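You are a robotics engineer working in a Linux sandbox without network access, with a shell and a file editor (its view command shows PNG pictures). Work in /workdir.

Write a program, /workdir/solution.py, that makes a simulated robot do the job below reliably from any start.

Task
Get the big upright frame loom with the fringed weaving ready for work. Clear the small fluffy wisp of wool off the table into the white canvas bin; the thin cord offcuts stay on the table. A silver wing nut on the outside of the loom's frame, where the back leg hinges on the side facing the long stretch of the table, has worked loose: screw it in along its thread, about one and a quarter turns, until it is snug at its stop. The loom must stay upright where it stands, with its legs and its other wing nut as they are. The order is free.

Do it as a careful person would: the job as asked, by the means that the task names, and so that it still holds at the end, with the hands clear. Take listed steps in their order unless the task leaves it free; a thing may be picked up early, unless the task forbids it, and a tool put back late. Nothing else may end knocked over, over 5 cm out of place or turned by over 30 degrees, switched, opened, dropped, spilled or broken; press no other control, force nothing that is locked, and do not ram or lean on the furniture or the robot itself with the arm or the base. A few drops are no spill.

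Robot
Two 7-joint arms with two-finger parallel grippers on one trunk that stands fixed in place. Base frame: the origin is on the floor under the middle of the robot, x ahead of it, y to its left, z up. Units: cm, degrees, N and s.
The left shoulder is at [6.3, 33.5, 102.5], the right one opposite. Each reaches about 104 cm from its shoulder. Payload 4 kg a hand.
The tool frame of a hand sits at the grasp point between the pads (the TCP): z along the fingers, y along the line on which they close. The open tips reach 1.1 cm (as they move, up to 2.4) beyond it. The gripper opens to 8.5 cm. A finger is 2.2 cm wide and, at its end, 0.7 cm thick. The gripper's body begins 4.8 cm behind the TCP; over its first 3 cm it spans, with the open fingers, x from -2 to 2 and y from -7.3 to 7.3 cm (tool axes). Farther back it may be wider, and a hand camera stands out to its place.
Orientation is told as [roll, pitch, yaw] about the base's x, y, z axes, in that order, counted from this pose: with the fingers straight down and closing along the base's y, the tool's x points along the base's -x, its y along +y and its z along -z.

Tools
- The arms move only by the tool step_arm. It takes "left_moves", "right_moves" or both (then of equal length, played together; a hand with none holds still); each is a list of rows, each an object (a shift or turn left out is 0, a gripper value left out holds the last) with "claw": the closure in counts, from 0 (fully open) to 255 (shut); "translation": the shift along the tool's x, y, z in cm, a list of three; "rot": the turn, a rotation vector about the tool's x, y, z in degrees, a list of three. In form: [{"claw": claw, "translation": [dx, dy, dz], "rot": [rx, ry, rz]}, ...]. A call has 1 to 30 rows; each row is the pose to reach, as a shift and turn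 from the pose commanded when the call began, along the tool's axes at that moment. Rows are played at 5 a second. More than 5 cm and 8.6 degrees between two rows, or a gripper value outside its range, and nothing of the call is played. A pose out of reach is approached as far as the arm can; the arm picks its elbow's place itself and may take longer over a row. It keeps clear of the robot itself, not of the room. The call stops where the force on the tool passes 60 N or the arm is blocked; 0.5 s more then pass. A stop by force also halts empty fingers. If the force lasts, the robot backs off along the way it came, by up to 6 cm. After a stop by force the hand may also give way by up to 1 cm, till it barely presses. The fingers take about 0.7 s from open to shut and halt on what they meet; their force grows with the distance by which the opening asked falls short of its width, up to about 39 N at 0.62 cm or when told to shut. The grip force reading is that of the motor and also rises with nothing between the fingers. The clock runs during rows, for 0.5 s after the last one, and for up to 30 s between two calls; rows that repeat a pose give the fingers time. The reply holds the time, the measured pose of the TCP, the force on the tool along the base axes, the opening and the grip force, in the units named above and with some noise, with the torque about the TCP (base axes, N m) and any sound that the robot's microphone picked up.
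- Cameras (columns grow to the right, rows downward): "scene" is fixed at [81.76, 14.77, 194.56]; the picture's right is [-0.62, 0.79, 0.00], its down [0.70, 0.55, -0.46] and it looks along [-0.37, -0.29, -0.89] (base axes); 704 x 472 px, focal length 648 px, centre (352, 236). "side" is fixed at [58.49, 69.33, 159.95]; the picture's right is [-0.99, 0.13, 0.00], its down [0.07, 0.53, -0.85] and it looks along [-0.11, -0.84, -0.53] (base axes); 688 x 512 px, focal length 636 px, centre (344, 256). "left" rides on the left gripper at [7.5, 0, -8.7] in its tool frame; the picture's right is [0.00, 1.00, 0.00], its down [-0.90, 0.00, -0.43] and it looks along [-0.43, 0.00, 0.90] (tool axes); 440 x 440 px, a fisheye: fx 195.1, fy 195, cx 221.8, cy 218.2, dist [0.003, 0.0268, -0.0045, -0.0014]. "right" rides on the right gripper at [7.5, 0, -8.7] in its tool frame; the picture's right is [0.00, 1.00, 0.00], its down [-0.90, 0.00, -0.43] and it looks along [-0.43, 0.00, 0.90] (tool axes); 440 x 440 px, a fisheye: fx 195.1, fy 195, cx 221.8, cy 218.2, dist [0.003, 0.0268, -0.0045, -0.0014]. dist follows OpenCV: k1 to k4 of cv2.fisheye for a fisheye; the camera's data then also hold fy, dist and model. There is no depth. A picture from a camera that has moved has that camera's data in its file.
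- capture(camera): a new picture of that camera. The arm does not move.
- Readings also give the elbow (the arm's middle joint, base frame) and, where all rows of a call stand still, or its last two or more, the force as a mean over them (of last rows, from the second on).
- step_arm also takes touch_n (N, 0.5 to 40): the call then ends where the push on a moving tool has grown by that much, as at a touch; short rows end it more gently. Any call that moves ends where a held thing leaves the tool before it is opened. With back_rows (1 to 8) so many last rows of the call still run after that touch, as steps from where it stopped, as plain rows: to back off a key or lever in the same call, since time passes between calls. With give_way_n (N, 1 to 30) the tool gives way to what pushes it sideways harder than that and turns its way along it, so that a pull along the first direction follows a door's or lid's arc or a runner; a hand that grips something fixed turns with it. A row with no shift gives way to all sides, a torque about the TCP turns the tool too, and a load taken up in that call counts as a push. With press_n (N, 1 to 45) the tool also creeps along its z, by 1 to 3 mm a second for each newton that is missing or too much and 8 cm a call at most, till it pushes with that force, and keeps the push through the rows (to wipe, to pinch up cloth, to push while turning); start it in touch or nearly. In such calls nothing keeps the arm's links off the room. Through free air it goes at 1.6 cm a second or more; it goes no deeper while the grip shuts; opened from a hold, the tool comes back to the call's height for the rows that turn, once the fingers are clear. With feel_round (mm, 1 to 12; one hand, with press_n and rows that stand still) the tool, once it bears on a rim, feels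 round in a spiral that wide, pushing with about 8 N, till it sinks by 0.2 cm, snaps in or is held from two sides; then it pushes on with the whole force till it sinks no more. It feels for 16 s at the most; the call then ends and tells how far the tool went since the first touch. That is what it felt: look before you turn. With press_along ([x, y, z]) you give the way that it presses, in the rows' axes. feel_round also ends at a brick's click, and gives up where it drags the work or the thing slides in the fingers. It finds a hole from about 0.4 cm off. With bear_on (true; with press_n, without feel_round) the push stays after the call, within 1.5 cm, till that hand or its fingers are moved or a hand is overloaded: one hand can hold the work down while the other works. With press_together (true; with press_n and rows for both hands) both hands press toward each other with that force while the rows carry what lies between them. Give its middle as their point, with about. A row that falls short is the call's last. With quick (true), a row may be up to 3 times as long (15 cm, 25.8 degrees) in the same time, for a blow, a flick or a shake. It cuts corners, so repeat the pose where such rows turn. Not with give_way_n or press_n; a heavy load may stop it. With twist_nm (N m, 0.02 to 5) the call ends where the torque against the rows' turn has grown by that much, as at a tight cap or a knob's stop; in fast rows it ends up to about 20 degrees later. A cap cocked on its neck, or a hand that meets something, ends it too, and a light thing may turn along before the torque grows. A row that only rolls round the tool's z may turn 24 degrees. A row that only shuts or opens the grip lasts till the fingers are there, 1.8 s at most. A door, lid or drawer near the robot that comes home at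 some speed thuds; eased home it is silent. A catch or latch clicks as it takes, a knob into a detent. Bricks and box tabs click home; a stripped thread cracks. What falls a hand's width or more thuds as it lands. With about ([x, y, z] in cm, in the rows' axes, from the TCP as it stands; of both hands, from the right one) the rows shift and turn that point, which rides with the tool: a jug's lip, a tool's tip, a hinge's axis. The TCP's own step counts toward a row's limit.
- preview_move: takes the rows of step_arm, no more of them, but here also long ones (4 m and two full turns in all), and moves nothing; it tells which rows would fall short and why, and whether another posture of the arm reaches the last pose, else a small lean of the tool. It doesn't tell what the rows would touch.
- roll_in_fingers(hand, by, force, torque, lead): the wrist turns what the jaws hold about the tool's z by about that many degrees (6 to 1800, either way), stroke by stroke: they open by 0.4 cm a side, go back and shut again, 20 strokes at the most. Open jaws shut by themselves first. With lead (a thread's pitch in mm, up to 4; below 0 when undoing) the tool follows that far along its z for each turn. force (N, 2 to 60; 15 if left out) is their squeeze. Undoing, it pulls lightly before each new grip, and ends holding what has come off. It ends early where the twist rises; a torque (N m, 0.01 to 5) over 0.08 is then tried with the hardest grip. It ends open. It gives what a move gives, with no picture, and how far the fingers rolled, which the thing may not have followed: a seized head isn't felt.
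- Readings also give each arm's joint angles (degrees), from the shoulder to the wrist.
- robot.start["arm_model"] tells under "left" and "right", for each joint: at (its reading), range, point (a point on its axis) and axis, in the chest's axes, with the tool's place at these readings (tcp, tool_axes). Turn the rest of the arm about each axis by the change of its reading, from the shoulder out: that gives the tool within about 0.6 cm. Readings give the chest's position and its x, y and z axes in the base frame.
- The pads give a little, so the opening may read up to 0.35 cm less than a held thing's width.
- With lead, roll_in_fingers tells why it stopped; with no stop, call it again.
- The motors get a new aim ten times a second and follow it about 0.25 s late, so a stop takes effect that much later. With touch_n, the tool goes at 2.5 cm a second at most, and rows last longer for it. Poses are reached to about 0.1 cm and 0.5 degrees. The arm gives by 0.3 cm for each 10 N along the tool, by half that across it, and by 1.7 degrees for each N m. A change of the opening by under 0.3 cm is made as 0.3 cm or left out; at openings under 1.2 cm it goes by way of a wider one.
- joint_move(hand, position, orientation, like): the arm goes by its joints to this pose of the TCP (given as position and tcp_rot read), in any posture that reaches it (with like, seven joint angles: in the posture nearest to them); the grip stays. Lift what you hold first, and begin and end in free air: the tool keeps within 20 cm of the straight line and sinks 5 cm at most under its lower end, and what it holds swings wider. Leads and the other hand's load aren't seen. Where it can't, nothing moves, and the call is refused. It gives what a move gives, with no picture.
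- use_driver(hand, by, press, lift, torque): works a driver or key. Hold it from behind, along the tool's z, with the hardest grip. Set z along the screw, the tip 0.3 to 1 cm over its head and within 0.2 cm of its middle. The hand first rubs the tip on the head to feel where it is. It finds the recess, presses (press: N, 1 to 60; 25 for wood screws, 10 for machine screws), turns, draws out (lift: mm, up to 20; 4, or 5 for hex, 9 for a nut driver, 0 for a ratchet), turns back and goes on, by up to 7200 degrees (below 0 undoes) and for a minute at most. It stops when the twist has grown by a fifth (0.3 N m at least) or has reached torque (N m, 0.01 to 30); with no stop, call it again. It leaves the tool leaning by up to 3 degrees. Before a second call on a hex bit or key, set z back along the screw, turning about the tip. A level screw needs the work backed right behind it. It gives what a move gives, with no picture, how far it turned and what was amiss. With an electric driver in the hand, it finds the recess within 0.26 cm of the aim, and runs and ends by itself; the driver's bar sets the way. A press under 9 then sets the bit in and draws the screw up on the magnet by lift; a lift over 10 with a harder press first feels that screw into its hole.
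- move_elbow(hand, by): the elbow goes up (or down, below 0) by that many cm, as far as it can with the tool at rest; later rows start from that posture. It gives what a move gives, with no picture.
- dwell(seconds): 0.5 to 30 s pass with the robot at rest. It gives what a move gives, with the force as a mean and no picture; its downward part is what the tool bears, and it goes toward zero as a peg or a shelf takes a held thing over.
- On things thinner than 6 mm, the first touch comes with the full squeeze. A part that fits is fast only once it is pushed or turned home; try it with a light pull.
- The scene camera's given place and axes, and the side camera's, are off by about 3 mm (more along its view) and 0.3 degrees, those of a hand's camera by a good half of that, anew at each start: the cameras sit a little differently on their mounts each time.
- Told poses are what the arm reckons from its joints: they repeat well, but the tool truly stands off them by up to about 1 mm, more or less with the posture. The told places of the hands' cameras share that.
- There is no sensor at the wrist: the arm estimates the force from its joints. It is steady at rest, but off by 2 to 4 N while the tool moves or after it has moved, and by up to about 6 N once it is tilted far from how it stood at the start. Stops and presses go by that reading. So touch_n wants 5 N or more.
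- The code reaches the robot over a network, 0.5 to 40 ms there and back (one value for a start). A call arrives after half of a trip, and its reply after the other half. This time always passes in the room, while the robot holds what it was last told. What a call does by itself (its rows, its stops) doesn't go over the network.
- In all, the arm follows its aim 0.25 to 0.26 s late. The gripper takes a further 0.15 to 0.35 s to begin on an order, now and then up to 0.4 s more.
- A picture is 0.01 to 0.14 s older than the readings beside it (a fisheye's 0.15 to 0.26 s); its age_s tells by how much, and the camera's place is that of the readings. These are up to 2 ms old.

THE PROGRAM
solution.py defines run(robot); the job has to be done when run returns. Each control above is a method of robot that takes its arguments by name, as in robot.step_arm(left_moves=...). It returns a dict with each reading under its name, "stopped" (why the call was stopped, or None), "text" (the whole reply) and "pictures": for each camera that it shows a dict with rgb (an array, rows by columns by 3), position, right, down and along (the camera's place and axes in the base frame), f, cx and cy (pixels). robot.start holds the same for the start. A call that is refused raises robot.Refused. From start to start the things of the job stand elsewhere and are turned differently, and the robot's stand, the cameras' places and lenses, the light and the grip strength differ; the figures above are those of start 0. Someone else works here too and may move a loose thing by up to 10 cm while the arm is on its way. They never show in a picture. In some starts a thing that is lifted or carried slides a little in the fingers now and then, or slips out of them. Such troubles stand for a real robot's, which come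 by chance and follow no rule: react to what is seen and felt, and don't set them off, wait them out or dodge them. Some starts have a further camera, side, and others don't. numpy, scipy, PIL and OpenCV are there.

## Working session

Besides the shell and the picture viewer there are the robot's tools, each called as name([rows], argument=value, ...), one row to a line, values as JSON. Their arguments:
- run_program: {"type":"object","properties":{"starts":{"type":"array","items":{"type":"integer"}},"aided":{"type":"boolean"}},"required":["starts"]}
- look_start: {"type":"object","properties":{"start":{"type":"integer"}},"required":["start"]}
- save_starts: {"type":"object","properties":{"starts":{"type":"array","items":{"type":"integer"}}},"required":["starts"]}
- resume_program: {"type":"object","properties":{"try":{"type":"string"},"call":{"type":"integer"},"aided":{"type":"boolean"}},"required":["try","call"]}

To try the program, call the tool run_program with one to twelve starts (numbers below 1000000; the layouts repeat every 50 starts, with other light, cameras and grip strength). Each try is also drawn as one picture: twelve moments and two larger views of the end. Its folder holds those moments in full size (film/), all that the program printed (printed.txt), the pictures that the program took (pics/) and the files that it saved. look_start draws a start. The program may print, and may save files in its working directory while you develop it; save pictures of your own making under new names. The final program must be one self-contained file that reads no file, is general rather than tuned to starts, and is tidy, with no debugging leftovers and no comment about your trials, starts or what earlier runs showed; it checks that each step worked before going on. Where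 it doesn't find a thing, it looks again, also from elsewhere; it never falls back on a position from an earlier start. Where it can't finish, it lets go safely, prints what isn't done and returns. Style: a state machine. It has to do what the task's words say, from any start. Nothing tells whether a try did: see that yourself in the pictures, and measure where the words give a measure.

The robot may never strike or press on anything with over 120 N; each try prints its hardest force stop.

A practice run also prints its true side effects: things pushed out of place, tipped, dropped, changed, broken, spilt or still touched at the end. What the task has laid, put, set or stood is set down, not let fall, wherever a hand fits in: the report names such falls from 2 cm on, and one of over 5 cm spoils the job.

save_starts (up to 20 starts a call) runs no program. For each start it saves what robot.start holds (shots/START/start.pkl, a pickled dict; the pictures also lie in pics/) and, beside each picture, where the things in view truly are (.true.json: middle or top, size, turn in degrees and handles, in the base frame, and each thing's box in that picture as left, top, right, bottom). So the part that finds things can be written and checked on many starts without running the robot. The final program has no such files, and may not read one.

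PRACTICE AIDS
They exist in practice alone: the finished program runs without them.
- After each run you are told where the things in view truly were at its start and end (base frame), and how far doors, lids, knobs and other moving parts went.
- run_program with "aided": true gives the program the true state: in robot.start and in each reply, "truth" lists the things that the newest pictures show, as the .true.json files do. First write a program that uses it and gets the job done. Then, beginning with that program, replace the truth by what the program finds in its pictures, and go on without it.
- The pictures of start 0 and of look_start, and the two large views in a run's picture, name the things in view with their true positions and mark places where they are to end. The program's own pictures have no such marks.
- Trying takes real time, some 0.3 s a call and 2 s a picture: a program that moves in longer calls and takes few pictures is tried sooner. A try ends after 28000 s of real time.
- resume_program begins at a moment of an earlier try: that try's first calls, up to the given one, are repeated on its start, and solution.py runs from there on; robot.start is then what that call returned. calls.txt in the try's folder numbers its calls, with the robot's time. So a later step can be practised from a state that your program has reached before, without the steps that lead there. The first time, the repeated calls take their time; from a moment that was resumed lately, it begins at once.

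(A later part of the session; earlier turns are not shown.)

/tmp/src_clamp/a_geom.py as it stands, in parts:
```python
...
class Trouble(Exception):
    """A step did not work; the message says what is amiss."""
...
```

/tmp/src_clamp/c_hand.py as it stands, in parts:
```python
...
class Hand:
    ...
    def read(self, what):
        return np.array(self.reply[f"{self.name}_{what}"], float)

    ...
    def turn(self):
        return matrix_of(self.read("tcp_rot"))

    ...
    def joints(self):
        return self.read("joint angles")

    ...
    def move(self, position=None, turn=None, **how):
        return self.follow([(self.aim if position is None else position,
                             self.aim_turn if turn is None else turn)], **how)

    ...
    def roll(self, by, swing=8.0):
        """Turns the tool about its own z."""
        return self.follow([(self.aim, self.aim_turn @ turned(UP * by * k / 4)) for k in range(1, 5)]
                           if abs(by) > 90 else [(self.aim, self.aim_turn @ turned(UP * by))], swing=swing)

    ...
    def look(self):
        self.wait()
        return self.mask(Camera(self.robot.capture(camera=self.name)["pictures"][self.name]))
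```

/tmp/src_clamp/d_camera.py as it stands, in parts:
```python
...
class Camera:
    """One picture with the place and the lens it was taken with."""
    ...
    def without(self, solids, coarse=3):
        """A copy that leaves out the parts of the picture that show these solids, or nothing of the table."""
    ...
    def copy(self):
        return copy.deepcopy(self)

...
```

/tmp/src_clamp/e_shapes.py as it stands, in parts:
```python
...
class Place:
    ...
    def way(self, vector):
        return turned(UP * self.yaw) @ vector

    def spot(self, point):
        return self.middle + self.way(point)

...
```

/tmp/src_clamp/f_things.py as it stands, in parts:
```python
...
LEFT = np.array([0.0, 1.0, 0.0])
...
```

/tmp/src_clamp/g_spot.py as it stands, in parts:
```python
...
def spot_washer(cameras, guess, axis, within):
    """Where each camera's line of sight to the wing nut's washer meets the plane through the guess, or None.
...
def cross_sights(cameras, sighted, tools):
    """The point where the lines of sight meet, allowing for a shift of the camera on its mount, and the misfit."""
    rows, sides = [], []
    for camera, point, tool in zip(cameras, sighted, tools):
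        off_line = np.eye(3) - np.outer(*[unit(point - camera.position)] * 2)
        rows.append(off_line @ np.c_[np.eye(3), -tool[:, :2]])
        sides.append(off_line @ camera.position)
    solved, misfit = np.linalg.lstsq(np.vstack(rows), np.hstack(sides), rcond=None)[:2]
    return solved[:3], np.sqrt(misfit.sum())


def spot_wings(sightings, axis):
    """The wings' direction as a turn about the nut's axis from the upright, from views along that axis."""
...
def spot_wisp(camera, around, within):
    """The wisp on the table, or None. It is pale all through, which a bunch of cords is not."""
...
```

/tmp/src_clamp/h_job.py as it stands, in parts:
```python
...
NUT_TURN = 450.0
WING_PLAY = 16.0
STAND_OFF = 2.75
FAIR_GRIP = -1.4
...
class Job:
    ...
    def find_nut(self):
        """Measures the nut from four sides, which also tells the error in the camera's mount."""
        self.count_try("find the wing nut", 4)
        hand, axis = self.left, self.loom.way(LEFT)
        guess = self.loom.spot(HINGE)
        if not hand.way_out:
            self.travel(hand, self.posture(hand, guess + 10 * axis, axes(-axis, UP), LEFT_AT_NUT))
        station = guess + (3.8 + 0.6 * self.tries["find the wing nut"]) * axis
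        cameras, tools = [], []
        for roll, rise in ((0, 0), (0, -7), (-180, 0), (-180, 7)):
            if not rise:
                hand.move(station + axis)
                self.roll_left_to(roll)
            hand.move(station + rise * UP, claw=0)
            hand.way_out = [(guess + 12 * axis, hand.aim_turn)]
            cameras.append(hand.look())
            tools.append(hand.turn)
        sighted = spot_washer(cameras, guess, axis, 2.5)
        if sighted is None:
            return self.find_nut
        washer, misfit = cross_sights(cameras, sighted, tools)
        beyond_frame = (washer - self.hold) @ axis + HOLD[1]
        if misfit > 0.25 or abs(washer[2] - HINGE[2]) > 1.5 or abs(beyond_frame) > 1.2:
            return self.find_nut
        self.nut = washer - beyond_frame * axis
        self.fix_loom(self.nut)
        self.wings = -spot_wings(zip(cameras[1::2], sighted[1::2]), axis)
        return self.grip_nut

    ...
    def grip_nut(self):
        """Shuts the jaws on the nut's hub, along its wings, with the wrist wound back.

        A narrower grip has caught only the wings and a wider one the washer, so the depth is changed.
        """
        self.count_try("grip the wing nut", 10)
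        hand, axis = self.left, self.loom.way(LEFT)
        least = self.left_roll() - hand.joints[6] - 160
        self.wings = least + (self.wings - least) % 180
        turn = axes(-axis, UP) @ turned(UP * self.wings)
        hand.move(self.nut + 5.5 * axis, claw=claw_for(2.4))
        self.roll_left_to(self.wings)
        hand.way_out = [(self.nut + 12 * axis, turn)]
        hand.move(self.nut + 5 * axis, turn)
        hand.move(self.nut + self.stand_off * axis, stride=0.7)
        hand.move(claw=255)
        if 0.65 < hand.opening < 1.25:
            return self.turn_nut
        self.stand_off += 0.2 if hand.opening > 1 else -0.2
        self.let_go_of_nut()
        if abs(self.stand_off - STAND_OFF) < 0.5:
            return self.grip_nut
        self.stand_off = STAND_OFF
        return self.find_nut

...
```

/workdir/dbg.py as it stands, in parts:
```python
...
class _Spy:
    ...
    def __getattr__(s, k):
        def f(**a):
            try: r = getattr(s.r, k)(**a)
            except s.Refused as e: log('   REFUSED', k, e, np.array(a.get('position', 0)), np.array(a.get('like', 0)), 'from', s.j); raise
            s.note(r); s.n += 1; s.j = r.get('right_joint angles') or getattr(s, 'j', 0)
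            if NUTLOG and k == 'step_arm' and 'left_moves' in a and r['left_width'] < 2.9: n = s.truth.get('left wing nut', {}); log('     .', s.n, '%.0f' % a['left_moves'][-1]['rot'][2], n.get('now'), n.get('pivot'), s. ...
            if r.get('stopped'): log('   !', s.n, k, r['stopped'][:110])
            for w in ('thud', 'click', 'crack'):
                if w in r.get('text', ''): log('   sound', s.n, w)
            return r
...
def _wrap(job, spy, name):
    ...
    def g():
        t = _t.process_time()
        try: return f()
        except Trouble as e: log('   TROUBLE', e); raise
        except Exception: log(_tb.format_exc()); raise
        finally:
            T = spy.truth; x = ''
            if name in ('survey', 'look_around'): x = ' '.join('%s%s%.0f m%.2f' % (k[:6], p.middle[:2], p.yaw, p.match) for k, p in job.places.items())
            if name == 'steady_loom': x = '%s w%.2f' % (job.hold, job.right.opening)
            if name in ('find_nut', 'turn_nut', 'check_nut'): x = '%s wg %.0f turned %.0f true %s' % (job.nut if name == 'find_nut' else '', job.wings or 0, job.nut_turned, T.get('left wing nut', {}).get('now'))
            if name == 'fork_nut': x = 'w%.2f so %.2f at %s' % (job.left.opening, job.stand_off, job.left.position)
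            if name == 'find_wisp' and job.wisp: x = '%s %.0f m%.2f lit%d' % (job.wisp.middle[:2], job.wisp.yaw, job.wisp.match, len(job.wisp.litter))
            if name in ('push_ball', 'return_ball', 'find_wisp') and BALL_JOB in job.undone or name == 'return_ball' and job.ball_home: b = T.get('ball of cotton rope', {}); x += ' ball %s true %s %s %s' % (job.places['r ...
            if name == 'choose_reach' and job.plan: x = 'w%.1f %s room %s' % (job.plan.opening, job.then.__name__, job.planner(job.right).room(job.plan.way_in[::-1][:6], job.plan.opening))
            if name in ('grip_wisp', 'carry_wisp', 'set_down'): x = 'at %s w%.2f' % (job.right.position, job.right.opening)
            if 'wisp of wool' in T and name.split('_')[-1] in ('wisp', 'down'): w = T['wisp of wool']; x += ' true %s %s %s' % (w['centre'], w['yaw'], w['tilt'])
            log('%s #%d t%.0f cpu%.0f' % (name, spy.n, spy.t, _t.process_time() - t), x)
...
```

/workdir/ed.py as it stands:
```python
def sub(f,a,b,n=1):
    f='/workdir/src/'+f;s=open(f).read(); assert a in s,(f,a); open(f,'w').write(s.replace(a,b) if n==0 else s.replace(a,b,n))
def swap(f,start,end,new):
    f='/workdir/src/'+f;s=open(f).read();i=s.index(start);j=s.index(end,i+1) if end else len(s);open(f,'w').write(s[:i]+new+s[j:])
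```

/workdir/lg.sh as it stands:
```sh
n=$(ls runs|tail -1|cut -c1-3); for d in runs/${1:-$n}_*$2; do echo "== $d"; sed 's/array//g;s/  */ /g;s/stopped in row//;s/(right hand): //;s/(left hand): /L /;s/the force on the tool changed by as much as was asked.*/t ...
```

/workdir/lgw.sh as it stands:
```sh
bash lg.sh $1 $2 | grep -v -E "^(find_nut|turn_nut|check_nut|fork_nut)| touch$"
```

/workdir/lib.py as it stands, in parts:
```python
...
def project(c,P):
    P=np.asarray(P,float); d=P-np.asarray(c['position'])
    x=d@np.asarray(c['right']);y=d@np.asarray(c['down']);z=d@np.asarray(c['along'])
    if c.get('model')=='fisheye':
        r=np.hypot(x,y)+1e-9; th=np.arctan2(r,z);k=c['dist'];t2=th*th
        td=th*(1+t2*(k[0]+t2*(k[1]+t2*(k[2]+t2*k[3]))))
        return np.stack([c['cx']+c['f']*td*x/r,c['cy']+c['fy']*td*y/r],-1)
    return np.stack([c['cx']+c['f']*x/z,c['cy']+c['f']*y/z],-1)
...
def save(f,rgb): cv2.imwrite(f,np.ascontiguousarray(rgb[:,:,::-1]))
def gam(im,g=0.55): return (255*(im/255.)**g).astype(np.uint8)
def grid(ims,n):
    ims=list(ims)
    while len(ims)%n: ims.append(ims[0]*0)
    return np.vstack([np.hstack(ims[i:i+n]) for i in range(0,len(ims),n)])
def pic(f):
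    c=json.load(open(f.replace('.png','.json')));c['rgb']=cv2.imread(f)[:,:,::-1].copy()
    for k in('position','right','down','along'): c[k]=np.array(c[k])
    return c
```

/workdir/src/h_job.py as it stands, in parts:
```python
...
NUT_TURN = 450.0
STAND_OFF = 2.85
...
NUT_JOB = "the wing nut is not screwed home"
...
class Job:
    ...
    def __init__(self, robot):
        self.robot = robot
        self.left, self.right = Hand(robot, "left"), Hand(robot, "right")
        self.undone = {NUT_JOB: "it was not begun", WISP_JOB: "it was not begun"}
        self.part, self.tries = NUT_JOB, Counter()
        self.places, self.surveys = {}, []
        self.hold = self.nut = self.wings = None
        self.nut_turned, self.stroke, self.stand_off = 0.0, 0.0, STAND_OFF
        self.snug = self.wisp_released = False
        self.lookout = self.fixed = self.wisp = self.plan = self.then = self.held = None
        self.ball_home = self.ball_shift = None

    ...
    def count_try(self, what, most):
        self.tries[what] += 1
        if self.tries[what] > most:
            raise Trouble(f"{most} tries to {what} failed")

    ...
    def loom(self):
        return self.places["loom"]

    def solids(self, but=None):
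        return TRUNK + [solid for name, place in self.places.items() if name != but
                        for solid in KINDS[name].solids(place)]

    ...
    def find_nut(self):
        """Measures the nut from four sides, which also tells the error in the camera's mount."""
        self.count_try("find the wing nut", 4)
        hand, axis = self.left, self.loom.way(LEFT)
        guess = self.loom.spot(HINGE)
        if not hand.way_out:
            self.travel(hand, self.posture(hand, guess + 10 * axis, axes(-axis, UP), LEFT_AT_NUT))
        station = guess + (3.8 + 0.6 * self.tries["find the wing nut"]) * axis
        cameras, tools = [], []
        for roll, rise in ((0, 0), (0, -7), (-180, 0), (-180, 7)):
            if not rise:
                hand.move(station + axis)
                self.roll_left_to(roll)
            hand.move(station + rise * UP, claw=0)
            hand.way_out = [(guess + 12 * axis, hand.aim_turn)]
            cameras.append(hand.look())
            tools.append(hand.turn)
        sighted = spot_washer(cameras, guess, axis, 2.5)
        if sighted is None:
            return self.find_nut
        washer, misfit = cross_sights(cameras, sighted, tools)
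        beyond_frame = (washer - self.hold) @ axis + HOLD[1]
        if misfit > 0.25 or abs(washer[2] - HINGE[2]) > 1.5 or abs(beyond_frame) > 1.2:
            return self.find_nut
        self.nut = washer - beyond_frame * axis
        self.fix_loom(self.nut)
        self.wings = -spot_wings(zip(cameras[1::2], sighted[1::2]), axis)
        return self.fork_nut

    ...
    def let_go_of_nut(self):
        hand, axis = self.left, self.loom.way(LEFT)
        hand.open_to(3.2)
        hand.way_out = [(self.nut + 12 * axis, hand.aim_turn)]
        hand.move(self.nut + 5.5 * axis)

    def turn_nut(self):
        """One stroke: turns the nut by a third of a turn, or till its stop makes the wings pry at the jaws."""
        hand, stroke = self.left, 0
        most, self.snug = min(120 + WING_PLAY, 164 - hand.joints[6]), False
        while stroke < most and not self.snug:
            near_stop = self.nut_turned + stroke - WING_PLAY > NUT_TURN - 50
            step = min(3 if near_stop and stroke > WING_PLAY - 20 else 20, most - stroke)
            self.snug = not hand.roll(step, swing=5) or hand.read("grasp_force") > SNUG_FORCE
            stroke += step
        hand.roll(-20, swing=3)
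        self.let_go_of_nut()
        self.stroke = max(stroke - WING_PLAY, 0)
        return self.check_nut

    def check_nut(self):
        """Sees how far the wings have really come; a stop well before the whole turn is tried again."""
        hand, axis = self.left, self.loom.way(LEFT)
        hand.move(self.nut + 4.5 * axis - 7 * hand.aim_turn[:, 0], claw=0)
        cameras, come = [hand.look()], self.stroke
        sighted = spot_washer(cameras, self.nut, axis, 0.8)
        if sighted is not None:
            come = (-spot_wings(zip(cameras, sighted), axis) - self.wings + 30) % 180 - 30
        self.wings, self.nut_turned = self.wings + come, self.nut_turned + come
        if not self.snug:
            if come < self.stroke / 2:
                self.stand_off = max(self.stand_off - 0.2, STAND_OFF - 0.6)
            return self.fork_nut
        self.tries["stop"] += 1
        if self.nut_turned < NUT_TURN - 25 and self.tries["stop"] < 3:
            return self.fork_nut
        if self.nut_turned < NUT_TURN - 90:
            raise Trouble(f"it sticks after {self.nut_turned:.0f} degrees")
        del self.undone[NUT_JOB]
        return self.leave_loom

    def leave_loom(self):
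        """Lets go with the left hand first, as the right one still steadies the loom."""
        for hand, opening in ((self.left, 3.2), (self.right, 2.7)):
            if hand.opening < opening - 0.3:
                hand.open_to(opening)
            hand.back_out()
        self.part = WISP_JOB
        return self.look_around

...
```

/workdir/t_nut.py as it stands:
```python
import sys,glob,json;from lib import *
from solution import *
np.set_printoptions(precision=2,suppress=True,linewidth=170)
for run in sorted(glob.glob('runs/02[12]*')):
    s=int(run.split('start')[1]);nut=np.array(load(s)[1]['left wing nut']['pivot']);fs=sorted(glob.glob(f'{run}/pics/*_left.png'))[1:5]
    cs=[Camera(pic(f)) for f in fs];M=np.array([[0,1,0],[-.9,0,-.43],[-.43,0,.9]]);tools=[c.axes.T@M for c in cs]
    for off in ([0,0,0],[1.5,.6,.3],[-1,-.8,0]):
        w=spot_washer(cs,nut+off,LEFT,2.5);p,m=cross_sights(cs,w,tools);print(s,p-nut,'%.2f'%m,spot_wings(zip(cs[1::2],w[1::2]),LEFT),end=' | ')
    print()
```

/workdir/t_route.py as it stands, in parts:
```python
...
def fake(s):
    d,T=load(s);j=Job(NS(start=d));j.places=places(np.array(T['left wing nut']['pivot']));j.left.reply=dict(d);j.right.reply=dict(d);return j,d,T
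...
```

```bash
cd /workdir; bash lg.sh 038 start6 | grep -v "~" | head -130 | cut -c1-120
```

```text
== runs/038_start6
find_nut #32 t51 cpu2 [ 61.4 -19.3 112.9] wg -154 turned 0 true 450.0
 . 37 0 450.0 [61.3, -19.3, 112.8] 48.0 1.96 0.1 0.05 [61.41, -16.45, 112.91]
fork_nut #37 t57 w1.96 so 2.85 at [ 61.4 -16.4 112.9]
 . 38 20 450.0 [61.3, -19.3, 112.8] 48.0 1.96 0.1 0.14 [61.42, -16.45, 112.84]
 . 39 20 449.9 [61.3, -19.3, 112.8] 48.0 2.0 1.0 -0.02 [61.27, -16.52, 112.81]
 . 40 20 430.8 [61.3, -19.3, 112.8] 48.0 2.0 1.4 -0.03 [61.24, -16.51, 112.77]
 . 41 20 410.6 [61.3, -19.3, 112.8] 48.0 2.04 2.0 0.08 [61.49, -16.47, 112.77]
 . 42 20 389.4 [61.3, -19.3, 112.8] 47.9 2.04 1.6 0.12 [61.44, -16.44, 112.88]
 . 43 20 373.8 [61.2, -19.2, 112.7] 48.1 2.04 1.4 0.08 [61.43, -16.52, 112.92]
 . 44 20 353.1 [61.2, -19.2, 112.7] 48.1 2.0 1.3 0.12 [61.35, -16.53, 112.97]
 . 45 20 333.2 [61.2, -19.2, 112.7] 48.1 2.0 1.1 0.05 [61.25, -16.55, 113.0]
 . 46 -20 332.7 [61.2, -19.2, 112.7] 48.1 1.96 0.1 -0.1 [61.36, -16.53, 112.85]
turn_nut #48 t74 wg -154 turned 0 true 332.7
check_nut #51 t77 wg -30 turned 124 true 332.7
 . 56 -0 332.7 [61.2, -19.2, 112.7] 48.2 1.92 0.2 0.05 [61.38, -16.57, 112.83]
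fork_nut #56 t85 w1.92 so 2.85 at [ 61.4 -16.6 112.8]
 . 57 20 332.7 [61.2, -19.2, 112.7] 48.2 1.92 0.0 0.15 [61.4, -16.49, 112.9]
 . 58 20 328.9 [61.3, -19.3, 112.7] 48.5 1.96 1.1 -0.03 [61.37, -16.58, 112.98]
 . 59 20 308.0 [61.4, -19.3, 112.7] 48.7 1.96 1.2 0.17 [61.39, -16.58, 112.91]
 . 60 20 286.5 [61.5, -19.3, 112.6] 48.9 1.96 0.4 -0.01 [61.38, -16.59, 112.82]
 . 61 20 268.6 [61.5, -19.3, 112.6] 48.9 2.0 1.7 0.0 [61.3, -16.54, 112.8]
 . 62 20 247.3 [61.5, -19.3, 112.6] 48.9 1.96 1.3 0.17 [61.33, -16.55, 112.71]
 . 63 20 219.8 [61.5, -19.3, 112.7] 48.8 1.96 1.9 -0.07 [61.31, -16.55, 112.79]
 . 64 20 191.9 [61.3, -19.2, 112.7] 48.4 1.92 0.1 0.0 [61.39, -16.58, 112.94]
 . 65 -20 191.9 [61.3, -19.2, 112.7] 48.4 1.92 0.0 0.1 [61.4, -16.52, 112.79]
turn_nut #67 t101 wg -210 turned 124 true 191.9
check_nut #70 t103 wg -84 turned 250 true 191.9
 . 75 0 191.9 [61.3, -19.2, 112.7] 48.4 1.96 0.0 0.09 [61.39, -16.5, 112.85]
fork_nut #75 t112 w1.96 so 2.85 at [ 61.4 -16.5 112.8]
 . 76 20 191.9 [61.3, -19.2, 112.7] 48.4 1.96 0.0 0.1 [61.43, -16.51, 112.89]
 . 77 20 191.6 [61.3, -19.2, 112.7] 48.4 1.96 0.1 0.11 [61.41, -16.53, 112.86]
 . 78 20 182.3 [61.3, -19.2, 112.7] 48.4 2.04 1.2 -0.06 [61.45, -16.53, 112.88]
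 . 79 20 163.0 [61.3, -19.2, 112.7] 48.4 2.04 1.5 0.1 [61.37, -16.53, 112.93]
 . 80 20 143.1 [61.3, -19.2, 112.7] 48.4 2.04 1.5 0.02 [61.31, -16.54, 112.93]
 . 81 20 120.7 [61.3, -19.2, 112.7] 48.4 2.0 0.6 0.09 [61.25, -16.55, 112.87]
 . 82 20 105.0 [61.4, -19.3, 112.7] 48.7 2.12 3.5 0.16 [61.26, -16.6, 112.83]
 . 83 20 89.2 [61.5, -19.3, 112.6] 48.8 2.24 5.0 0.26 [61.24, -16.63, 112.78]
 . 84 -20 89.2 [61.5, -19.3, 112.6] 48.8 1.96 0.0 0.2 [61.39, -16.55, 112.84]
 ! 84 step_arm  4 L the held thing left the tool; the commanded pose is now the measured one
turn_nut #86 t127 wg -264 turned 250 true 89.2
check_nut #89 t130 wg -154 turned 360 true 89.2
 . 94 0 89.2 [61.5, -19.3, 112.6] 48.8 1.92 0.1 0.11 [61.37, -16.47, 112.84]
fork_nut #94 t135 w1.92 so 2.85 at [ 61.4 -16.5 112.8]
 . 95 20 89.2 [61.5, -19.3, 112.6] 48.8 1.92 0.1 0.05 [61.4, -16.48, 112.83]
 . 96 20 89.2 [61.5, -19.3, 112.6] 48.8 1.92 0.3 0.15 [61.38, -16.44, 112.78]
 . 97 20 78.4 [62.0, -19.4, 112.6] 49.3 2.32 0.1 -0.01 [61.48, -16.45, 112.82]
 . 98 20 76.1 [62.2, -19.4, 112.6] 49.4 2.08 3.0 0.19 [61.23, -16.51, 112.62]
 . 99 20 76.0 [62.6, -19.3, 112.6] 49.4 1.96 0.3 -0.02 [61.38, -16.45, 112.4]
 ! 99 step_arm  4 L the held thing left the tool; the commanded pose is now the measured one
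 . 100 -20 76.0 [62.6, -19.3, 112.6] 49.4 1.96 1.6 0.05 [61.27, -16.47, 112.6]
turn_nut #102 t148 wg -154 turned 360 true 76.1
check_nut #105 t150 wg -142 turned 372 true 76.1
 . 110 0 76.1 [62.6, -19.3, 112.6] 49.4 2.0 1.5 0.04 [61.51, -16.43, 112.96]
fork_nut #110 t156 w2.00 so 2.85 at [ 61.5 -16.4 113. ]
 . 111 20 76.1 [62.5, -19.3, 112.6] 49.5 1.92 0.1 0.04 [61.42, -16.46, 112.89]
 . 112 20 76.1 [62.5, -19.3, 112.6] 49.5 1.92 0.1 0.06 [61.39, -16.48, 112.91]
 . 113 20 76.1 [62.5, -19.3, 112.6] 49.5 1.92 0.1 -0.01 [61.39, -16.49, 112.89]
 . 114 20 76.1 [62.6, -19.3, 112.6] 49.5 2.08 2.9 0.14 [61.35, -16.5, 112.58]
 . 115 3 76.1 [62.6, -19.4, 112.7] 49.5 2.12 3.9 0.22 [61.33, -16.56, 112.62]
 . 116 3 76.1 [62.6, -19.3, 112.8] 49.5 2.08 3.8 0.25 [61.34, -16.5, 112.66]
 . 117 3 76.0 [62.6, -19.3, 112.9] 49.5 2.08 3.3 0.15 [61.33, -16.51, 112.68]
 . 118 3 76.0 [62.7, -19.3, 112.9] 49.5 2.08 3.5 0.23 [61.43, -16.48, 112.63]
 . 119 3 76.0 [62.7, -19.3, 113.0] 49.5 2.08 3.3 0.33 [61.4, -16.48, 112.6]
 . 120 3 76.0 [62.7, -19.3, 113.0] 49.5 2.08 3.2 0.26 [61.39, -16.51, 112.58]
 . 121 3 76.0 [62.8, -19.3, 113.2] 49.5 2.08 2.9 0.28 [61.42, -16.49, 112.63]
 . 122 3 76.0 [62.7, -19.3, 113.3] 49.5 2.04 2.8 0.2 [61.34, -16.48, 112.64]
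 . 123 3 76.0 [62.8, -19.3, 113.3] 49.5 2.04 1.8 0.29 [61.42, -16.48, 112.57]
 . 124 3 76.0 [62.7, -19.3, 113.4] 49.5 2.04 2.3 0.31 [61.37, -16.49, 112.6]
 . 125 3 76.0 [62.8, -19.3, 113.5] 49.5 2.0 1.8 0.23 [61.37, -16.46, 112.58]
 . 126 3 76.0 [62.8, -19.3, 113.5] 49.5 2.0 1.6 0.42 [61.32, -16.45, 112.59]
 . 127 3 76.0 [62.8, -19.3, 113.6] 49.5 1.96 1.0 0.24 [61.36, -16.45, 112.59]
 . 128 3 76.0 [62.8, -19.3, 113.7] 49.5 1.96 1.3 0.21 [61.33, -16.48, 112.59]
 . 129 3 76.0 [62.8, -19.4, 113.8] 49.4 1.96 0.1 0.2 [61.39, -16.49, 112.62]
 . 130 3 76.0 [62.9, -19.3, 113.8] 49.4 1.92 0.4 0.26 [61.35, -16.44, 112.59]
 . 131 3 76.0 [63.0, -19.3, 113.8] 49.4 1.92 0.3 0.2 [61.39, -16.39, 112.51]
 . 132 3 76.0 [63.0, -19.3, 113.9] 49.4 1.88 0.0 0.28 [61.37, -16.4, 112.56]
 . 133 3 76.0 [63.0, -19.3, 113.9] 49.4 1.88 0.0 0.38 [61.36, -16.41, 112.57]
 . 134 3 76.0 [63.1, -19.3, 114.0] 49.4 1.88 0.1 0.34 [61.43, -16.36, 112.63]
 . 135 3 76.5 [63.7, -19.1, 113.3] 49.4 1.92 0.1 0.28 [61.49, -16.32, 112.92]
 . 136 3 76.5 [63.6, -19.1, 113.4] 49.4 1.92 0.2 0.11 [61.46, -16.31, 112.87]
 . 137 3 76.5 [63.5, -19.2, 113.4] 49.4 1.92 0.2 0.26 [61.49, -16.37, 112.87]
 . 138 3 76.5 [63.4, -19.1, 113.4] 49.4 1.92 0.1 0.06 [61.45, -16.29, 112.78]
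 . 139 3 76.5 [63.3, -19.2, 113.5] 49.4 1.96 0.1 0.15 [61.49, -16.33, 112.79]
 . 140 3 76.5 [63.1, -19.2, 113.6] 49.4 1.96 0.1 0.06 [61.47, -16.33, 112.8]
 . 141 2 76.5 [63.0, -19.2, 113.6] 49.4 1.96 0.0 0.06 [61.49, -16.33, 112.8]
 . 142 -20 76.5 [63.8, -19.2, 113.3] 49.4 1.88 0.1 0.15 [61.46, -16.36, 112.97]
turn_nut #144 t187 wg -142 turned 372 true 76.5
check_nut #147 t190 wg 2 turned 516 true 76.5
 . 152 0 76.5 [64.6, -19.5, 112.6] 49.8 1.92 0.0 -0.06 [61.39, -16.48, 112.85]
fork_nut #152 t199 w1.92 so 2.85 at [ 61.4 -16.5 112.8]
 . 153 20 76.5 [64.6, -19.5, 112.6] 49.8 1.92 0.1 0.02 [61.42, -16.45, 112.84]
 . 154 20 76.5 [64.6, -19.5, 112.6] 49.8 1.92 0.0 -0.04 [61.38, -16.45, 112.83]
 . 155 3 76.5 [64.6, -19.5, 112.6] 49.8 1.92 0.1 -0.03 [61.42, -16.44, 112.81]
 . 156 3 76.5 [64.6, -19.4, 112.6] 49.8 1.92 0.0 0.18 [61.43, -16.46, 112.86]
 . 157 3 76.5 [64.6, -19.4, 112.6] 49.8 1.92 0.0 0.06 [61.36, -16.43, 112.83]
 . 158 3 76.5 [64.5, -19.4, 112.6] 49.8 1.92 0.0 0.09 [61.37, -16.48, 112.88]
 . 159 3 76.5 [64.5, -19.4, 112.6] 49.8 1.92 0.0 0.15 [61.41, -16.46, 112.82]
 . 160 3 76.5 [64.5, -19.4, 112.6] 49.8 1.92 0.2 0.1 [61.43, -16.48, 112.89]
 . 161 3 76.5 [64.5, -19.4, 112.6] 49.8 1.92 0.0 0.13 [61.47, -16.5, 112.8]
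 . 162 3 76.5 [64.5, -19.4, 112.6] 49.8 1.92 0.0 0.05 [61.37, -16.53, 112.77]
 . 163 3 76.5 [64.5, -19.4, 112.6] 49.8 1.92 0.1 0.03 [61.39, -16.5, 112.9]
 . 164 3 76.5 [64.5, -19.4, 112.6] 49.8 1.92 0.1 0.04 [61.43, -16.52, 112.83]
 . 165 3 76.5 [64.5, -19.4, 112.6] 49.8 1.92 0.0 0.08 [61.4, -16.46, 112.89]
 . 166 3 76.5 [64.5, -19.4, 112.6] 49.7 1.92 0.0 -0.04 [61.41, -16.5, 112.87]
 . 167 3 76.5 [64.5, -19.4, 112.6] 49.7 1.92 0.0 0.03 [61.4, -16.53, 112.88]
 . 168 3 76.5 [64.5, -19.4, 112.6] 49.7 1.92 0.0 -0.02 [61.46, -16.47, 112.8]
 . 169 3 76.5 [64.5, -19.4, 112.6] 49.7 1.92 0.0 0.05 [61.38, -16.53, 112.82]
 . 170 3 76.5 [64.5, -19.4, 112.6] 49.7 1.92 0.0 0.06 [61.42, -16.54, 112.88]
 . 171 3 76.5 [64.5, -19.4, 112.6] 49.7 1.92 0.1 -0.01 [61.37, -16.49, 112.83]
 . 172 3 76.5 [64.5, -19.4, 112.6] 49.7 1.92 0.1 0.13 [61.43, -16.45, 112.77]
 . 173 3 76.5 [64.5, -19.4, 112.6] 49.7 1.92 0.0 0.09 [61.42, -16.51, 112.9]
 . 174 3 76.5 [64.5, -19.4, 112.6] 49.7 1.92 0.1 0.17 [61.4, -16.5, 112.9]
 . 175 3 76.5 [64.5, -19.4, 112.6] 49.7 1.92 0.0 0.05 [61.4, -16.54, 112.87]
 . 176 3 76.5 [64.5, -19.4, 112.6] 49.7 1.92 0.0 0.06 [61.45, -16.47, 112.88]
 . 177 3 76.5 [64.5, -19.4, 112.6] 49.7 1.92 0.0 0.08 [61.39, -16.47, 112.91]
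 . 178 3 76.5 [64.5, -19.4, 112.6] 49.7 1.92 0.1 -0.15 [61.41, -16.49, 112.86]
 . 179 3 76.5 [64.5, -19.4, 112.6] 49.7 1.92 0.1 0.03 [61.36, -16.45, 112.93]
 . 180 3 76.5 [64.5, -19.4, 112.6] 49.7 1.92 0.0 0.09 [61.37, -16.49, 112.93]
 . 181 3 76.5 [64.5, -19.4, 112.6] 49.7 1.92 0.0 0.01 [61.41, -16.48, 112.91]
 . 182 3 76.5 [64.5, -19.4, 112.6] 49.7 1.92 0.1 0.09 [61.34, -16.46, 112.9]
 . 183 3 76.5 [64.5, -19.4, 112.6] 49.7 1.92 0.0 0.11 [61.4, -16.52, 112.87]
 . 184 3 76.5 [64.5, -19.4, 112.6] 49.7 1.92 0.0 0.05 [61.42, -16.49, 112.9]
 . 185 3 76.5 [64.5, -19.4, 112.6] 49.7 1.92 0.1 0.06 [61.32, -16.5, 112.97]
 . 186 3 76.5 [64.5, -19.4, 112.5] 49.7 1.92 0.1 0.12 [61.36, -16.46, 112.95]
 . 187 3 76.5 [64.5, -19.4, 112.5] 49.7 1.92 0.1 0.02 [61.41, -16.44, 112.93]
 . 188 3 76.5 [64.5, -19.4, 112.5] 49.7 1.92 0.1 0.0 [61.44, -16.45, 112.88]
 . 189 3 76.5 [64.5, -19.4, 112.5] 49.7 1.92 0.0 0.07 [61.39, -16.47, 112.96]
 . 190 3 76.5 [64.5, -19.4, 112.5] 49.7 1.92 0.0 0.04 [61.38, -16.49, 112.94]
 . 191 3 76.5 [64.5, -19.4, 112.5] 49.7 1.92 0.0 0.01 [61.41, -16.49, 112.95]
```

```bash
cd /workdir; bash lg.sh 038 start6 | grep -v -E "^ (~|\.)" | tail -32 | cut -c1-150; bash lg.sh 038 start13 | grep -v -E "^ (~|\.)" | cut -c1-150
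```

```text
turn_nut #303 t332 wg -214 turned 660 true 76.5
check_nut #306 t335 wg -94 turned 780 true 76.5
fork_nut #311 t344 w1.96 so 2.65 at [ 61.4 -16.6 112.8]
turn_nut #356 t380 wg -274 turned 780 true 76.5
check_nut #359 t382 wg -166 turned 888 true 76.5
fork_nut #364 t389 w1.92 so 2.65 at [ 61.4 -16.6 113. ]
turn_nut #409 t428 wg -166 turned 888 true 76.5
check_nut #412 t430 wg -46 turned 1008 true 76.5
fork_nut #417 t440 w1.88 so 2.65 at [ 61.5 -16.6 112.9]
turn_nut #462 t478 wg -226 turned 1008 true 76.5
check_nut #465 t480 wg -182 turned 1052 true 76.5
fork_nut #470 t487 w1.92 so 2.45 at [ 61.7 -16.4 112.8]
turn_nut #515 t524 wg -182 turned 1052 true 76.5
check_nut #518 t526 wg -62 turned 1172 true 76.5
 TROUBLE 12 tries to screw the wing nut home failed
fork_nut #518 t526 w8.48 so 2.45 at [ 56.7 -14.9 107.7]
find_wisp #545 t582 cpu7 [74.8 -7.9] 96 m0.96 lit119 true [74.6, -8.4, 76.1] -85.0 0
choose_reach #545 t582 cpu4 w7.0 grip_wisp room [3.2 3.7 4.1 4.1 4.5 4.7]
reach_in #552 t598 
grip_wisp #558 t606 at [75.9 -8.5 89.5] w2.88 true [76.2, -8.3, 87.9] -81.0 10
carry_wisp #565 t619 cpu4 at [ 56.4 13. 106.7] w2.76 true [56.4, 13.2, 105.2] 45.0 1
 ! 567 step_arm  14 touch
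 ! 569 step_arm  4 touch
set_down #572 t635 at [ 56.4 13. 106.8] w7.20 true [56.4, 13.2, 90.2] 52.0 0
find_wisp #588 t654 cpu3 [ 79.7 -32.9] 79 m0.79 lit93 true [56.4, 13.2, 90.2] 52.0 0
choose_reach #588 t654 cpu4 w6.7 grip_wisp room [1. 1.2 1.4 2.1 2.6 3.3]
reach_in #597 t676 
grip_wisp #604 t685 at [ 84.8 -27.1 88.8] w5.04 true [56.4, 13.2, 90.2] 52.0 0
find_wisp #619 t705 cpu3 [ 98.7 -39.1] 113 m0.84 lit148 true [56.4, 13.2, 90.2] 52.0 0
choose_reach #619 t705 cpu18 
 TROUBLE it is not to be seen on the table
find_wisp #634 t739 cpu3 true [56.4, 13.2, 90.2] 52.0 0
== runs/038_start13
find_nut #32 t48 cpu3 [ 51.2 -14.4 112.8] wg -154 turned 0 true 450.0
fork_nut #37 t54 w1.89 so 2.85 at [ 51.1 -11.6 112.9]
turn_nut #48 t70 wg -154 turned 0 true 327.8
check_nut #51 t72 wg -26 turned 128 true 327.8
fork_nut #56 t81 w1.96 so 2.85 at [ 51.2 -11.6 112.8]
turn_nut #67 t96 wg -206 turned 128 true 201.7
check_nut #70 t98 wg -92 turned 242 true 201.7
fork_nut #75 t106 w1.93 so 2.85 at [ 51.2 -11.5 112.7]
turn_nut #86 t121 wg -272 turned 242 true 81.8
check_nut #89 t124 wg -146 turned 368 true 81.8
fork_nut #94 t129 w1.96 so 2.85 at [ 51.2 -11.5 112.8]
 ! 98 step_arm  4 L the held thing left the tool; the commanded pose is now the measured one
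turn_nut #101 t138 wg -146 turned 368 true 62.1
check_nut #104 t141 wg -128 turned 386 true 62.1
fork_nut #109 t150 w1.93 so 2.85 at [ 51.2 -11.5 112.8]
turn_nut #149 t183 wg -308 turned 386 true 62.0
check_nut #152 t187 wg -302 turned 392 true 62.0
fork_nut #157 t193 w1.93 so 2.65 at [ 51.2 -11.7 112.8]
turn_nut #192 t223 wg -122 turned 392 true 61.9
check_nut #195 t226 wg -112 turned 402 true 61.9
fork_nut #200 t236 w1.96 so 2.45 at [ 51.2 -11.9 112.9]
 ! 240 step_arm  1 L the held thing left the tool; the commanded pose is now the measured one
 ! 241 step_arm  5 L the held thing left the tool; the commanded pose is now the measured one
turn_nut #243 t272 wg -292 turned 402 true 61.8
check_nut #246 t275 wg -282 turned 412 true 61.8
fork_nut #251 t284 w1.89 so 2.45 at [ 51.1 -11.9 112.9]
turn_nut #296 t321 wg -282 turned 412 true 61.8
check_nut #299 t324 wg -192 turned 502 true 61.8
fork_nut #304 t330 w1.99 so 2.45 at [ 51.5 -11.6 112.7]
turn_nut #349 t365 wg -192 turned 502 true 0.6
check_nut #352 t367 wg -66 turned 628 true 0.6
fork_nut #357 t376 w1.89 so 2.45 at [ 51.2 -12. 112.8]
 ! 363 step_arm  4 L the held thing left the tool; the commanded pose is now the measured one
turn_nut #365 t386 wg -246 turned 628 true -0.1
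check_nut #368 t388 wg -246 turned 628 true -0.1
find_wisp #393 t440 cpu4 [66.2 -3.7] 115 m0.96 lit72 true [66.0, -3.8, 76.1] -63.0 0
choose_reach #393 t440 cpu4 w5.9 grip_wisp room [3.2 3.9 4.2 4.3 4.9 5.3]
reach_in #402 t462 
grip_wisp #407 t470 at [62.7 -0.9 98.9] w1.71 true [62.9, -0.6, 97.1] -48.0 14
carry_wisp #414 t477 cpu3 at [ 46.2 18.1 106.8] w1.71 true [46.5, 18.0, 105.0] -38.0 3
 ! 416 step_arm  14 touch
 ! 418 step_arm  4 touch
set_down #421 t492 at [ 46.2 18. 106.8] w4.97 true [46.6, 18.0, 90.2] -38.0 0
find_wisp #438 t512 cpu3 true [46.6, 18.0, 90.2] -38.0 0
return_ball #438 t512 
```

```bash
cd /workdir; cp /tmp/src_clamp/h_job.py src/h_job.py; cat > /tmp/e.py <<'E'
from ed import *
swap('h_job.py','    def turn_nut(self):','    def leave_loom(self):','''    def turn_nut(self):
        """One stroke: turns the nut by a share of its way, or till its stop pries the jaws apart.

        The nut clamps the leg toward its end, so that part is turned without letting go.
        """
        hand, free_turn = self.left, NUT_TURN - LAST_STROKE - self.nut_turned
        share = free_turn / np.ceil(free_turn / 120) if free_turn > 20 else 200
        most, stroke = min(share + WING_PLAY, 164 - hand.joints[6]), 0
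        least_opening, self.snug = hand.opening, False
        while not self.snug and stroke < most:
            near_stop = self.nut_turned + stroke > NUT_TURN - 60
            step = min(6 if near_stop else 32, most - stroke)
            stopped = not hand.roll(step, swing=3 if near_stop else 8)
            stroke += step
            least_opening = min(least_opening, hand.opening)
            self.snug = stopped or hand.opening > least_opening + 0.45
        if self.snug:
            hand.roll(-10, swing=3)
        self.note_turn(max(stroke - WING_PLAY - 10 * self.snug, 0))
        self.let_go_of_nut()
        return self.check_nut

    def note_turn(self, angle):
        self.wings, self.nut_turned = self.wings + angle, self.nut_turned + angle

    def check_nut(self):
        """Sees how far the wings have really come and where the nut is now; an early stop is tried again."""
        hand, axis = self.left, self.loom.way(LEFT)
        hand.move(self.nut + 4.5 * axis - 7 * hand.aim_turn[:, 0], claw=0)
        cameras = [hand.look()]
        sighted, shifted = spot_washer(cameras, self.nut, axis, 0.8), False
        if sighted is not None:
            self.note_turn((-spot_wings(zip(cameras, sighted), axis) - self.wings + 90) % 180 - 90)
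            nut = sighted[0] + hand.turn[:, :2] @ self.mount_error
            shifted = np.linalg.norm(nut - self.nut) > 0.6
            self.nut = self.nut if shifted else nut
        self.tries["stop"] += self.snug
        if not self.snug or (self.nut_turned < NUT_TURN - 25 and self.tries["stop"] < 3):
            return self.find_nut if shifted else self.grip_nut
        if self.nut_turned < NUT_TURN - 90:
            raise Trouble(f"it sticks after {self.nut_turned:.0f} degrees")
        del self.undone[NUT_JOB]
        return self.leave_loom

''')
sub('h_job.py','''WING_PLAY = 16.0
''','''LAST_STROKE = 135.0
WING_PLAY = 14.0
''')
sub('h_job.py','''        self.hold = self.nut = self.wings = None
        self.nut_turned, self.stand_off, self.wisp_released = 0.0, STAND_OFF, False
''','''        self.hold = self.nut = self.wings = self.mount_error = None
        self.nut_turned, self.stand_off = 0.0, STAND_OFF
        self.snug = self.wisp_released = False
''')
sub('h_job.py','washer, misfit = cross_sights(cameras, sighted, tools)','washer, mount_error, misfit = cross_sights(cameras, sighted, tools)')
sub('h_job.py','''        self.nut = washer - beyond_frame * axis
''','''        self.nut, self.mount_error = washer - beyond_frame * axis, mount_error
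''')
sub('h_job.py','self.count_try("grip the wing nut", 10)','self.count_try("grip the wing nut", 14)')
sub('g_spot.py','"""The point where the lines of sight meet, allowing for a shift of the camera on its mount, and the misfit."""','"""The point where the lines of sight meet, the camera\'s shift on its mount that lets them, and the misfit."""')
sub('g_spot.py','return solved[:3], np.sqrt(misfit.sum())','return solved[:3], solved[3:], np.sqrt(misfit.sum())')
s=open('dbg.py').read().replace('fork_nut','grip_nut')
s=s.replace("x = '%s wg %.0f turned %.0f true %s' % (job.nut if name == 'find_nut' else '', job.wings or 0, job.nut_turned, T.get('left wing nut', {}).get('now'))","x = '%s wg %.0f turned %.0f true %s %s' % (job.nut.round(2).tolist() if name != 'turn_nut' and job.nut is not None else '', job.wings or 0, job.nut_turned, T.get('left wing nut', {}).get('now'), T.get('left wing nut', {}).get('pivot'))")
s=s.replace("r['left_width'] < 2.9","r['left_width'] < 2.0")
open('dbg.py','w').write(s)
E
PYTHONPATH=. python3 /tmp/e.py; sed -i 's/fork_nut/grip_nut/' lgw.sh; sed -i 's/| touch\$/| touch$|^ [.~]/' lgw.sh; cat lgw.sh; bash build.sh dbg; grep -n cross_sights t_*.py; ls runs/038_start6/pics | tail -30
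```

```text
bash lg.sh $1 $2 | grep -v -E "^(find_nut|turn_nut|check_nut|grip_nut)| touch$|^ [.~]"
1457 solution.py
t_nut.py:8:        w=spot_washer(cs,nut+off,LEFT,2.5);p,m=cross_sights(cs,w,tools);print(s,p-nut,'%.2f'%m,spot_wings(zip(cs[1::2],w[1::2]),LEFT),end=' | ')
634_right.json
634_right.png
637_right.json
637_right.png
645_right.json
645_right.png
658_right.json
658_right.png
659_scene.json
659_scene.png
660_side.json
660_side.png
663_right.json
663_right.png
666_right.json
666_right.png
669_right.json
669_right.png
673_right.json
673_right.png
674_scene.json
674_scene.png
675_side.json
675_side.png
678_right.json
678_right.png
681_right.json
681_right.png
684_right.json
684_right.png
```

```bash
cd /workdir; sed -i 's/p,m=cross_sights/p,_,m=cross_sights/' t_nut.py; cat lib.py; cat t_see.py; ls runs/038_start6/pics/*.png | tail -32 | xargs -n1 basename | tr '\n' ' '; cat runs/038_start6/pics/666_right.json; head -5 runs/038_start6/log.txt; grep look_around runs/038_start6/log.txt
```

```text
import pickle,json,glob,numpy as np,cv2
def load(s):
    d=pickle.load(open(f'/workdir/shots/{s}/start.pkl','rb'))
    T={}
    for f in glob.glob(f'/workdir/shots/{s}/pics/*.true.json'):
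        for t in json.load(open(f))['things']: T.setdefault(t['name'],t)
    return d,T
def project(c,P):
    P=np.asarray(P,float); d=P-np.asarray(c['position'])
    x=d@np.asarray(c['right']);y=d@np.asarray(c['down']);z=d@np.asarray(c['along'])
    if c.get('model')=='fisheye':
        r=np.hypot(x,y)+1e-9; th=np.arctan2(r,z);k=c['dist'];t2=th*th
        td=th*(1+t2*(k[0]+t2*(k[1]+t2*(k[2]+t2*k[3]))))
        return np.stack([c['cx']+c['f']*td*x/r,c['cy']+c['fy']*td*y/r],-1)
    return np.stack([c['cx']+c['f']*x/z,c['cy']+c['f']*y/z],-1)
def ray(c,uv):
    uv=np.asarray(uv,float)
    a=(uv[...,0]-c['cx'])/c['f'];b=(uv[...,1]-c['cy'])/c.get('fy',c['f'])
    if c.get('model')=='fisheye':
        td=np.hypot(a,b)+1e-12;th=td.copy();k=c['dist']
        for _ in range(12):
            t2=th*th; th=td/(1+t2*(k[0]+t2*(k[1]+t2*(k[2]+t2*k[3]))))
        s=np.sin(th)/td; a,b,z=a*s,b*s,np.cos(th)
    else: z=np.ones_like(a)
    v=a[...,None]*np.asarray(c['right'])+b[...,None]*np.asarray(c['down'])+z[...,None]*np.asarray(c['along'])
    return v/np.linalg.norm(v,axis=-1,keepdims=True)
def ortho(c,o,u,v,nu,nv):
    i,j=np.meshgrid(np.arange(nu),np.arange(nv))
    P=np.asarray(o,float)+i[...,None]*np.asarray(u,float)+j[...,None]*np.asarray(v,float)
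    m=project(c,P).astype(np.float32)
    return cv2.remap(c['rgb'],m[...,0],m[...,1],cv2.INTER_CUBIC)
def save(f,rgb): cv2.imwrite(f,np.ascontiguousarray(rgb[:,:,::-1]))
def gam(im,g=0.55): return (255*(im/255.)**g).astype(np.uint8)
def grid(ims,n):
    ims=list(ims)
    while len(ims)%n: ims.append(ims[0]*0)
    return np.vstack([np.hstack(ims[i:i+n]) for i in range(0,len(ims),n)])
def pic(f):
    c=json.load(open(f.replace('.png','.json')));c['rgb']=cv2.imread(f)[:,:,::-1].copy()
    for k in('position','right','down','along'): c[k]=np.array(c[k])
    return c
import sys,time
from lib import load,save,gam,grid,pic
for f in('a_geom','b_arm','d_camera','e_shapes'): exec(open(f'/workdir/src/{f}.py').read())
np.set_printoptions(precision=2,suppress=True,linewidth=170);A=np.array
def hide_hand(cam,tcp,turn,w):
    b=hand_balls(np.array(w));b=b[(b[:,2]>-14)&(b[:,0]<3)];cam.hide(tcp+b[:,:3]@turn.T,b[:,3])
def cams(d,names=('scene','side','left','right')):
    o=[]
    for k in names:
        c=Camera(d['pictures'][k])
        if c.fisheye: hide_hand(c,A(d[k+'_position']),matrix_of(d[k+'_tcp_rot']),d[k+'_width'])
        o.append(c)
    return o
def draw(c,outs,g=.7):
    im=gam(c.rgb,g).copy();im[c.free==0]//=2
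    for o,p in outs:
        T=turned(UP*p.yaw);P=o[:,:3]@T.T+p.middle;n=unit(np.cross(o[:,3:6]@T.T,P-c.position));r=o[:,6]+np.abs((n*(o[:,7:10]@T.T)).sum(1))+np.abs((n*(o[:,10:]@T.T)).sum(1))
        for a,b in zip(c.project(P+r[:,None]*n),c.project(P+(r[:,None]+.7)*n)):
            if np.abs(a).max()<2000: cv2.line(im,tuple((a*8).astype(int).tolist()),tuple((b*8).astype(int).tolist()),(0,255,255),1,cv2.LINE_AA,3)
    return im
510_left.png 565_left.png 574_left.png 577_left.png 581_scene.png 582_side.png 591_right.png 592_scene.png 593_side.png 599_right.png 612_right.png 613_scene.png 614_side.png 626_right.png 627_scene.png 628_side.png 631_right.png 634_right.png 637_right.png 645_right.png 658_right.png 659_scene.png 660_side.png 663_right.png 666_right.png 669_right.png 673_right.png 674_scene.png 675_side.png 678_right.png 681_right.png 684_right.png {"position": [72.87, -7.02, 127.5], "right": [-0.5053, -0.8629, 0.0049], "down": [-0.8196, 0.4782, -0.3157], "along": [0.2701, -0.1635, -0.9488], "f": 195.1, "cx": 221.8, "cy": 218.2, "fy": 195.0, "dist": [0.003, 0.0268, -0.0045, -0.0014], "model": "fisheye", "age_s": 0.229}survey #0 t0 cpu2 loom[ 61.  -19.1]3 m0.62 bin[56.2 12.9]0 m0.72 rope b[88.2 -8.7]0 m0.50 spool[47.4 -7.2]0 m0.67
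steady_loom #13 t27 cpu2 [ 63.8 -63.5 122.7] w1.88
find_nut #32 t51 cpu2 [ 61.4 -19.3 112.9] wg -154 turned 0 true 450.0
     . 37 0 450.0 [61.3, -19.3, 112.8] 48.0 1.96 0.1 0.05 [61.41, -16.45, 112.91]
fork_nut #37 t57 cpu0 w1.96 so 2.85 at [ 61.4 -16.4 112.9]
look_around #534 t556 cpu3 loom[ 61.4 -19.3]-0 m0.00 bin[56.2 12.9]0 m0.72 rope b[88.2 -8.7]0 m0.50 spool[47.4 -7.2]0 m0.67 round [90.1 22.3]0 m0.70 square[ 90.7 -58.2]-3 m0.62
```

```bash
cd /workdir; cat > t_fw.py <<'E'
from t_route import *
from lib import *
np.set_printoptions(precision=1)
j,d,T=fake(6);ims=[]
for n in (591,626,631,634,637,658,663,666):
    p=pic(f'runs/038_start6/pics/{n}_right.png');c=Camera(p).without(j.solids())
    w=spot_wisp(c,j.loom.spot([16,12,0])[:2],(31,42));im=gam(c.rgb,.8).copy();im[c.free==0]//=2
    print(n,c.position,w and (w.middle,w.match))
    if w: cv2.circle(im,tuple(c.project(w.middle).astype(int).tolist()),16,(255,0,255),1)
    ims.append(im)
save('/tmp/v.png',grid(ims,4))
E
python3 t_fw.py
```

```text
591 [ 71.4  -4.5 121.4] (array([74.8, -7.9, 76.2]), np.float64(0.962230954851423))
626 [ 71.4  -4.5 121.4] (array([ 53.2, -25.2,  76.2]), np.float64(0.7069248471941266))
631 [ 81.8 -10.4 119.6] (array([ 77.6, -26.9,  76.2]), np.float64(0.73621552331107))
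634 [ 72.8  -7.  127.6] None
637 [ 62.    3.9 125.2] (array([ 79.5, -33.7,  76.2]), np.float64(0.8105377015613374))
658 [ 71.5  -4.6 121.4] None
663 [ 81.8 -10.3 119.6] (array([ 77.4, -26.9,  76.2]), np.float64(0.7310560771397182))
666 [ 72.9  -7.  127.5] None
```

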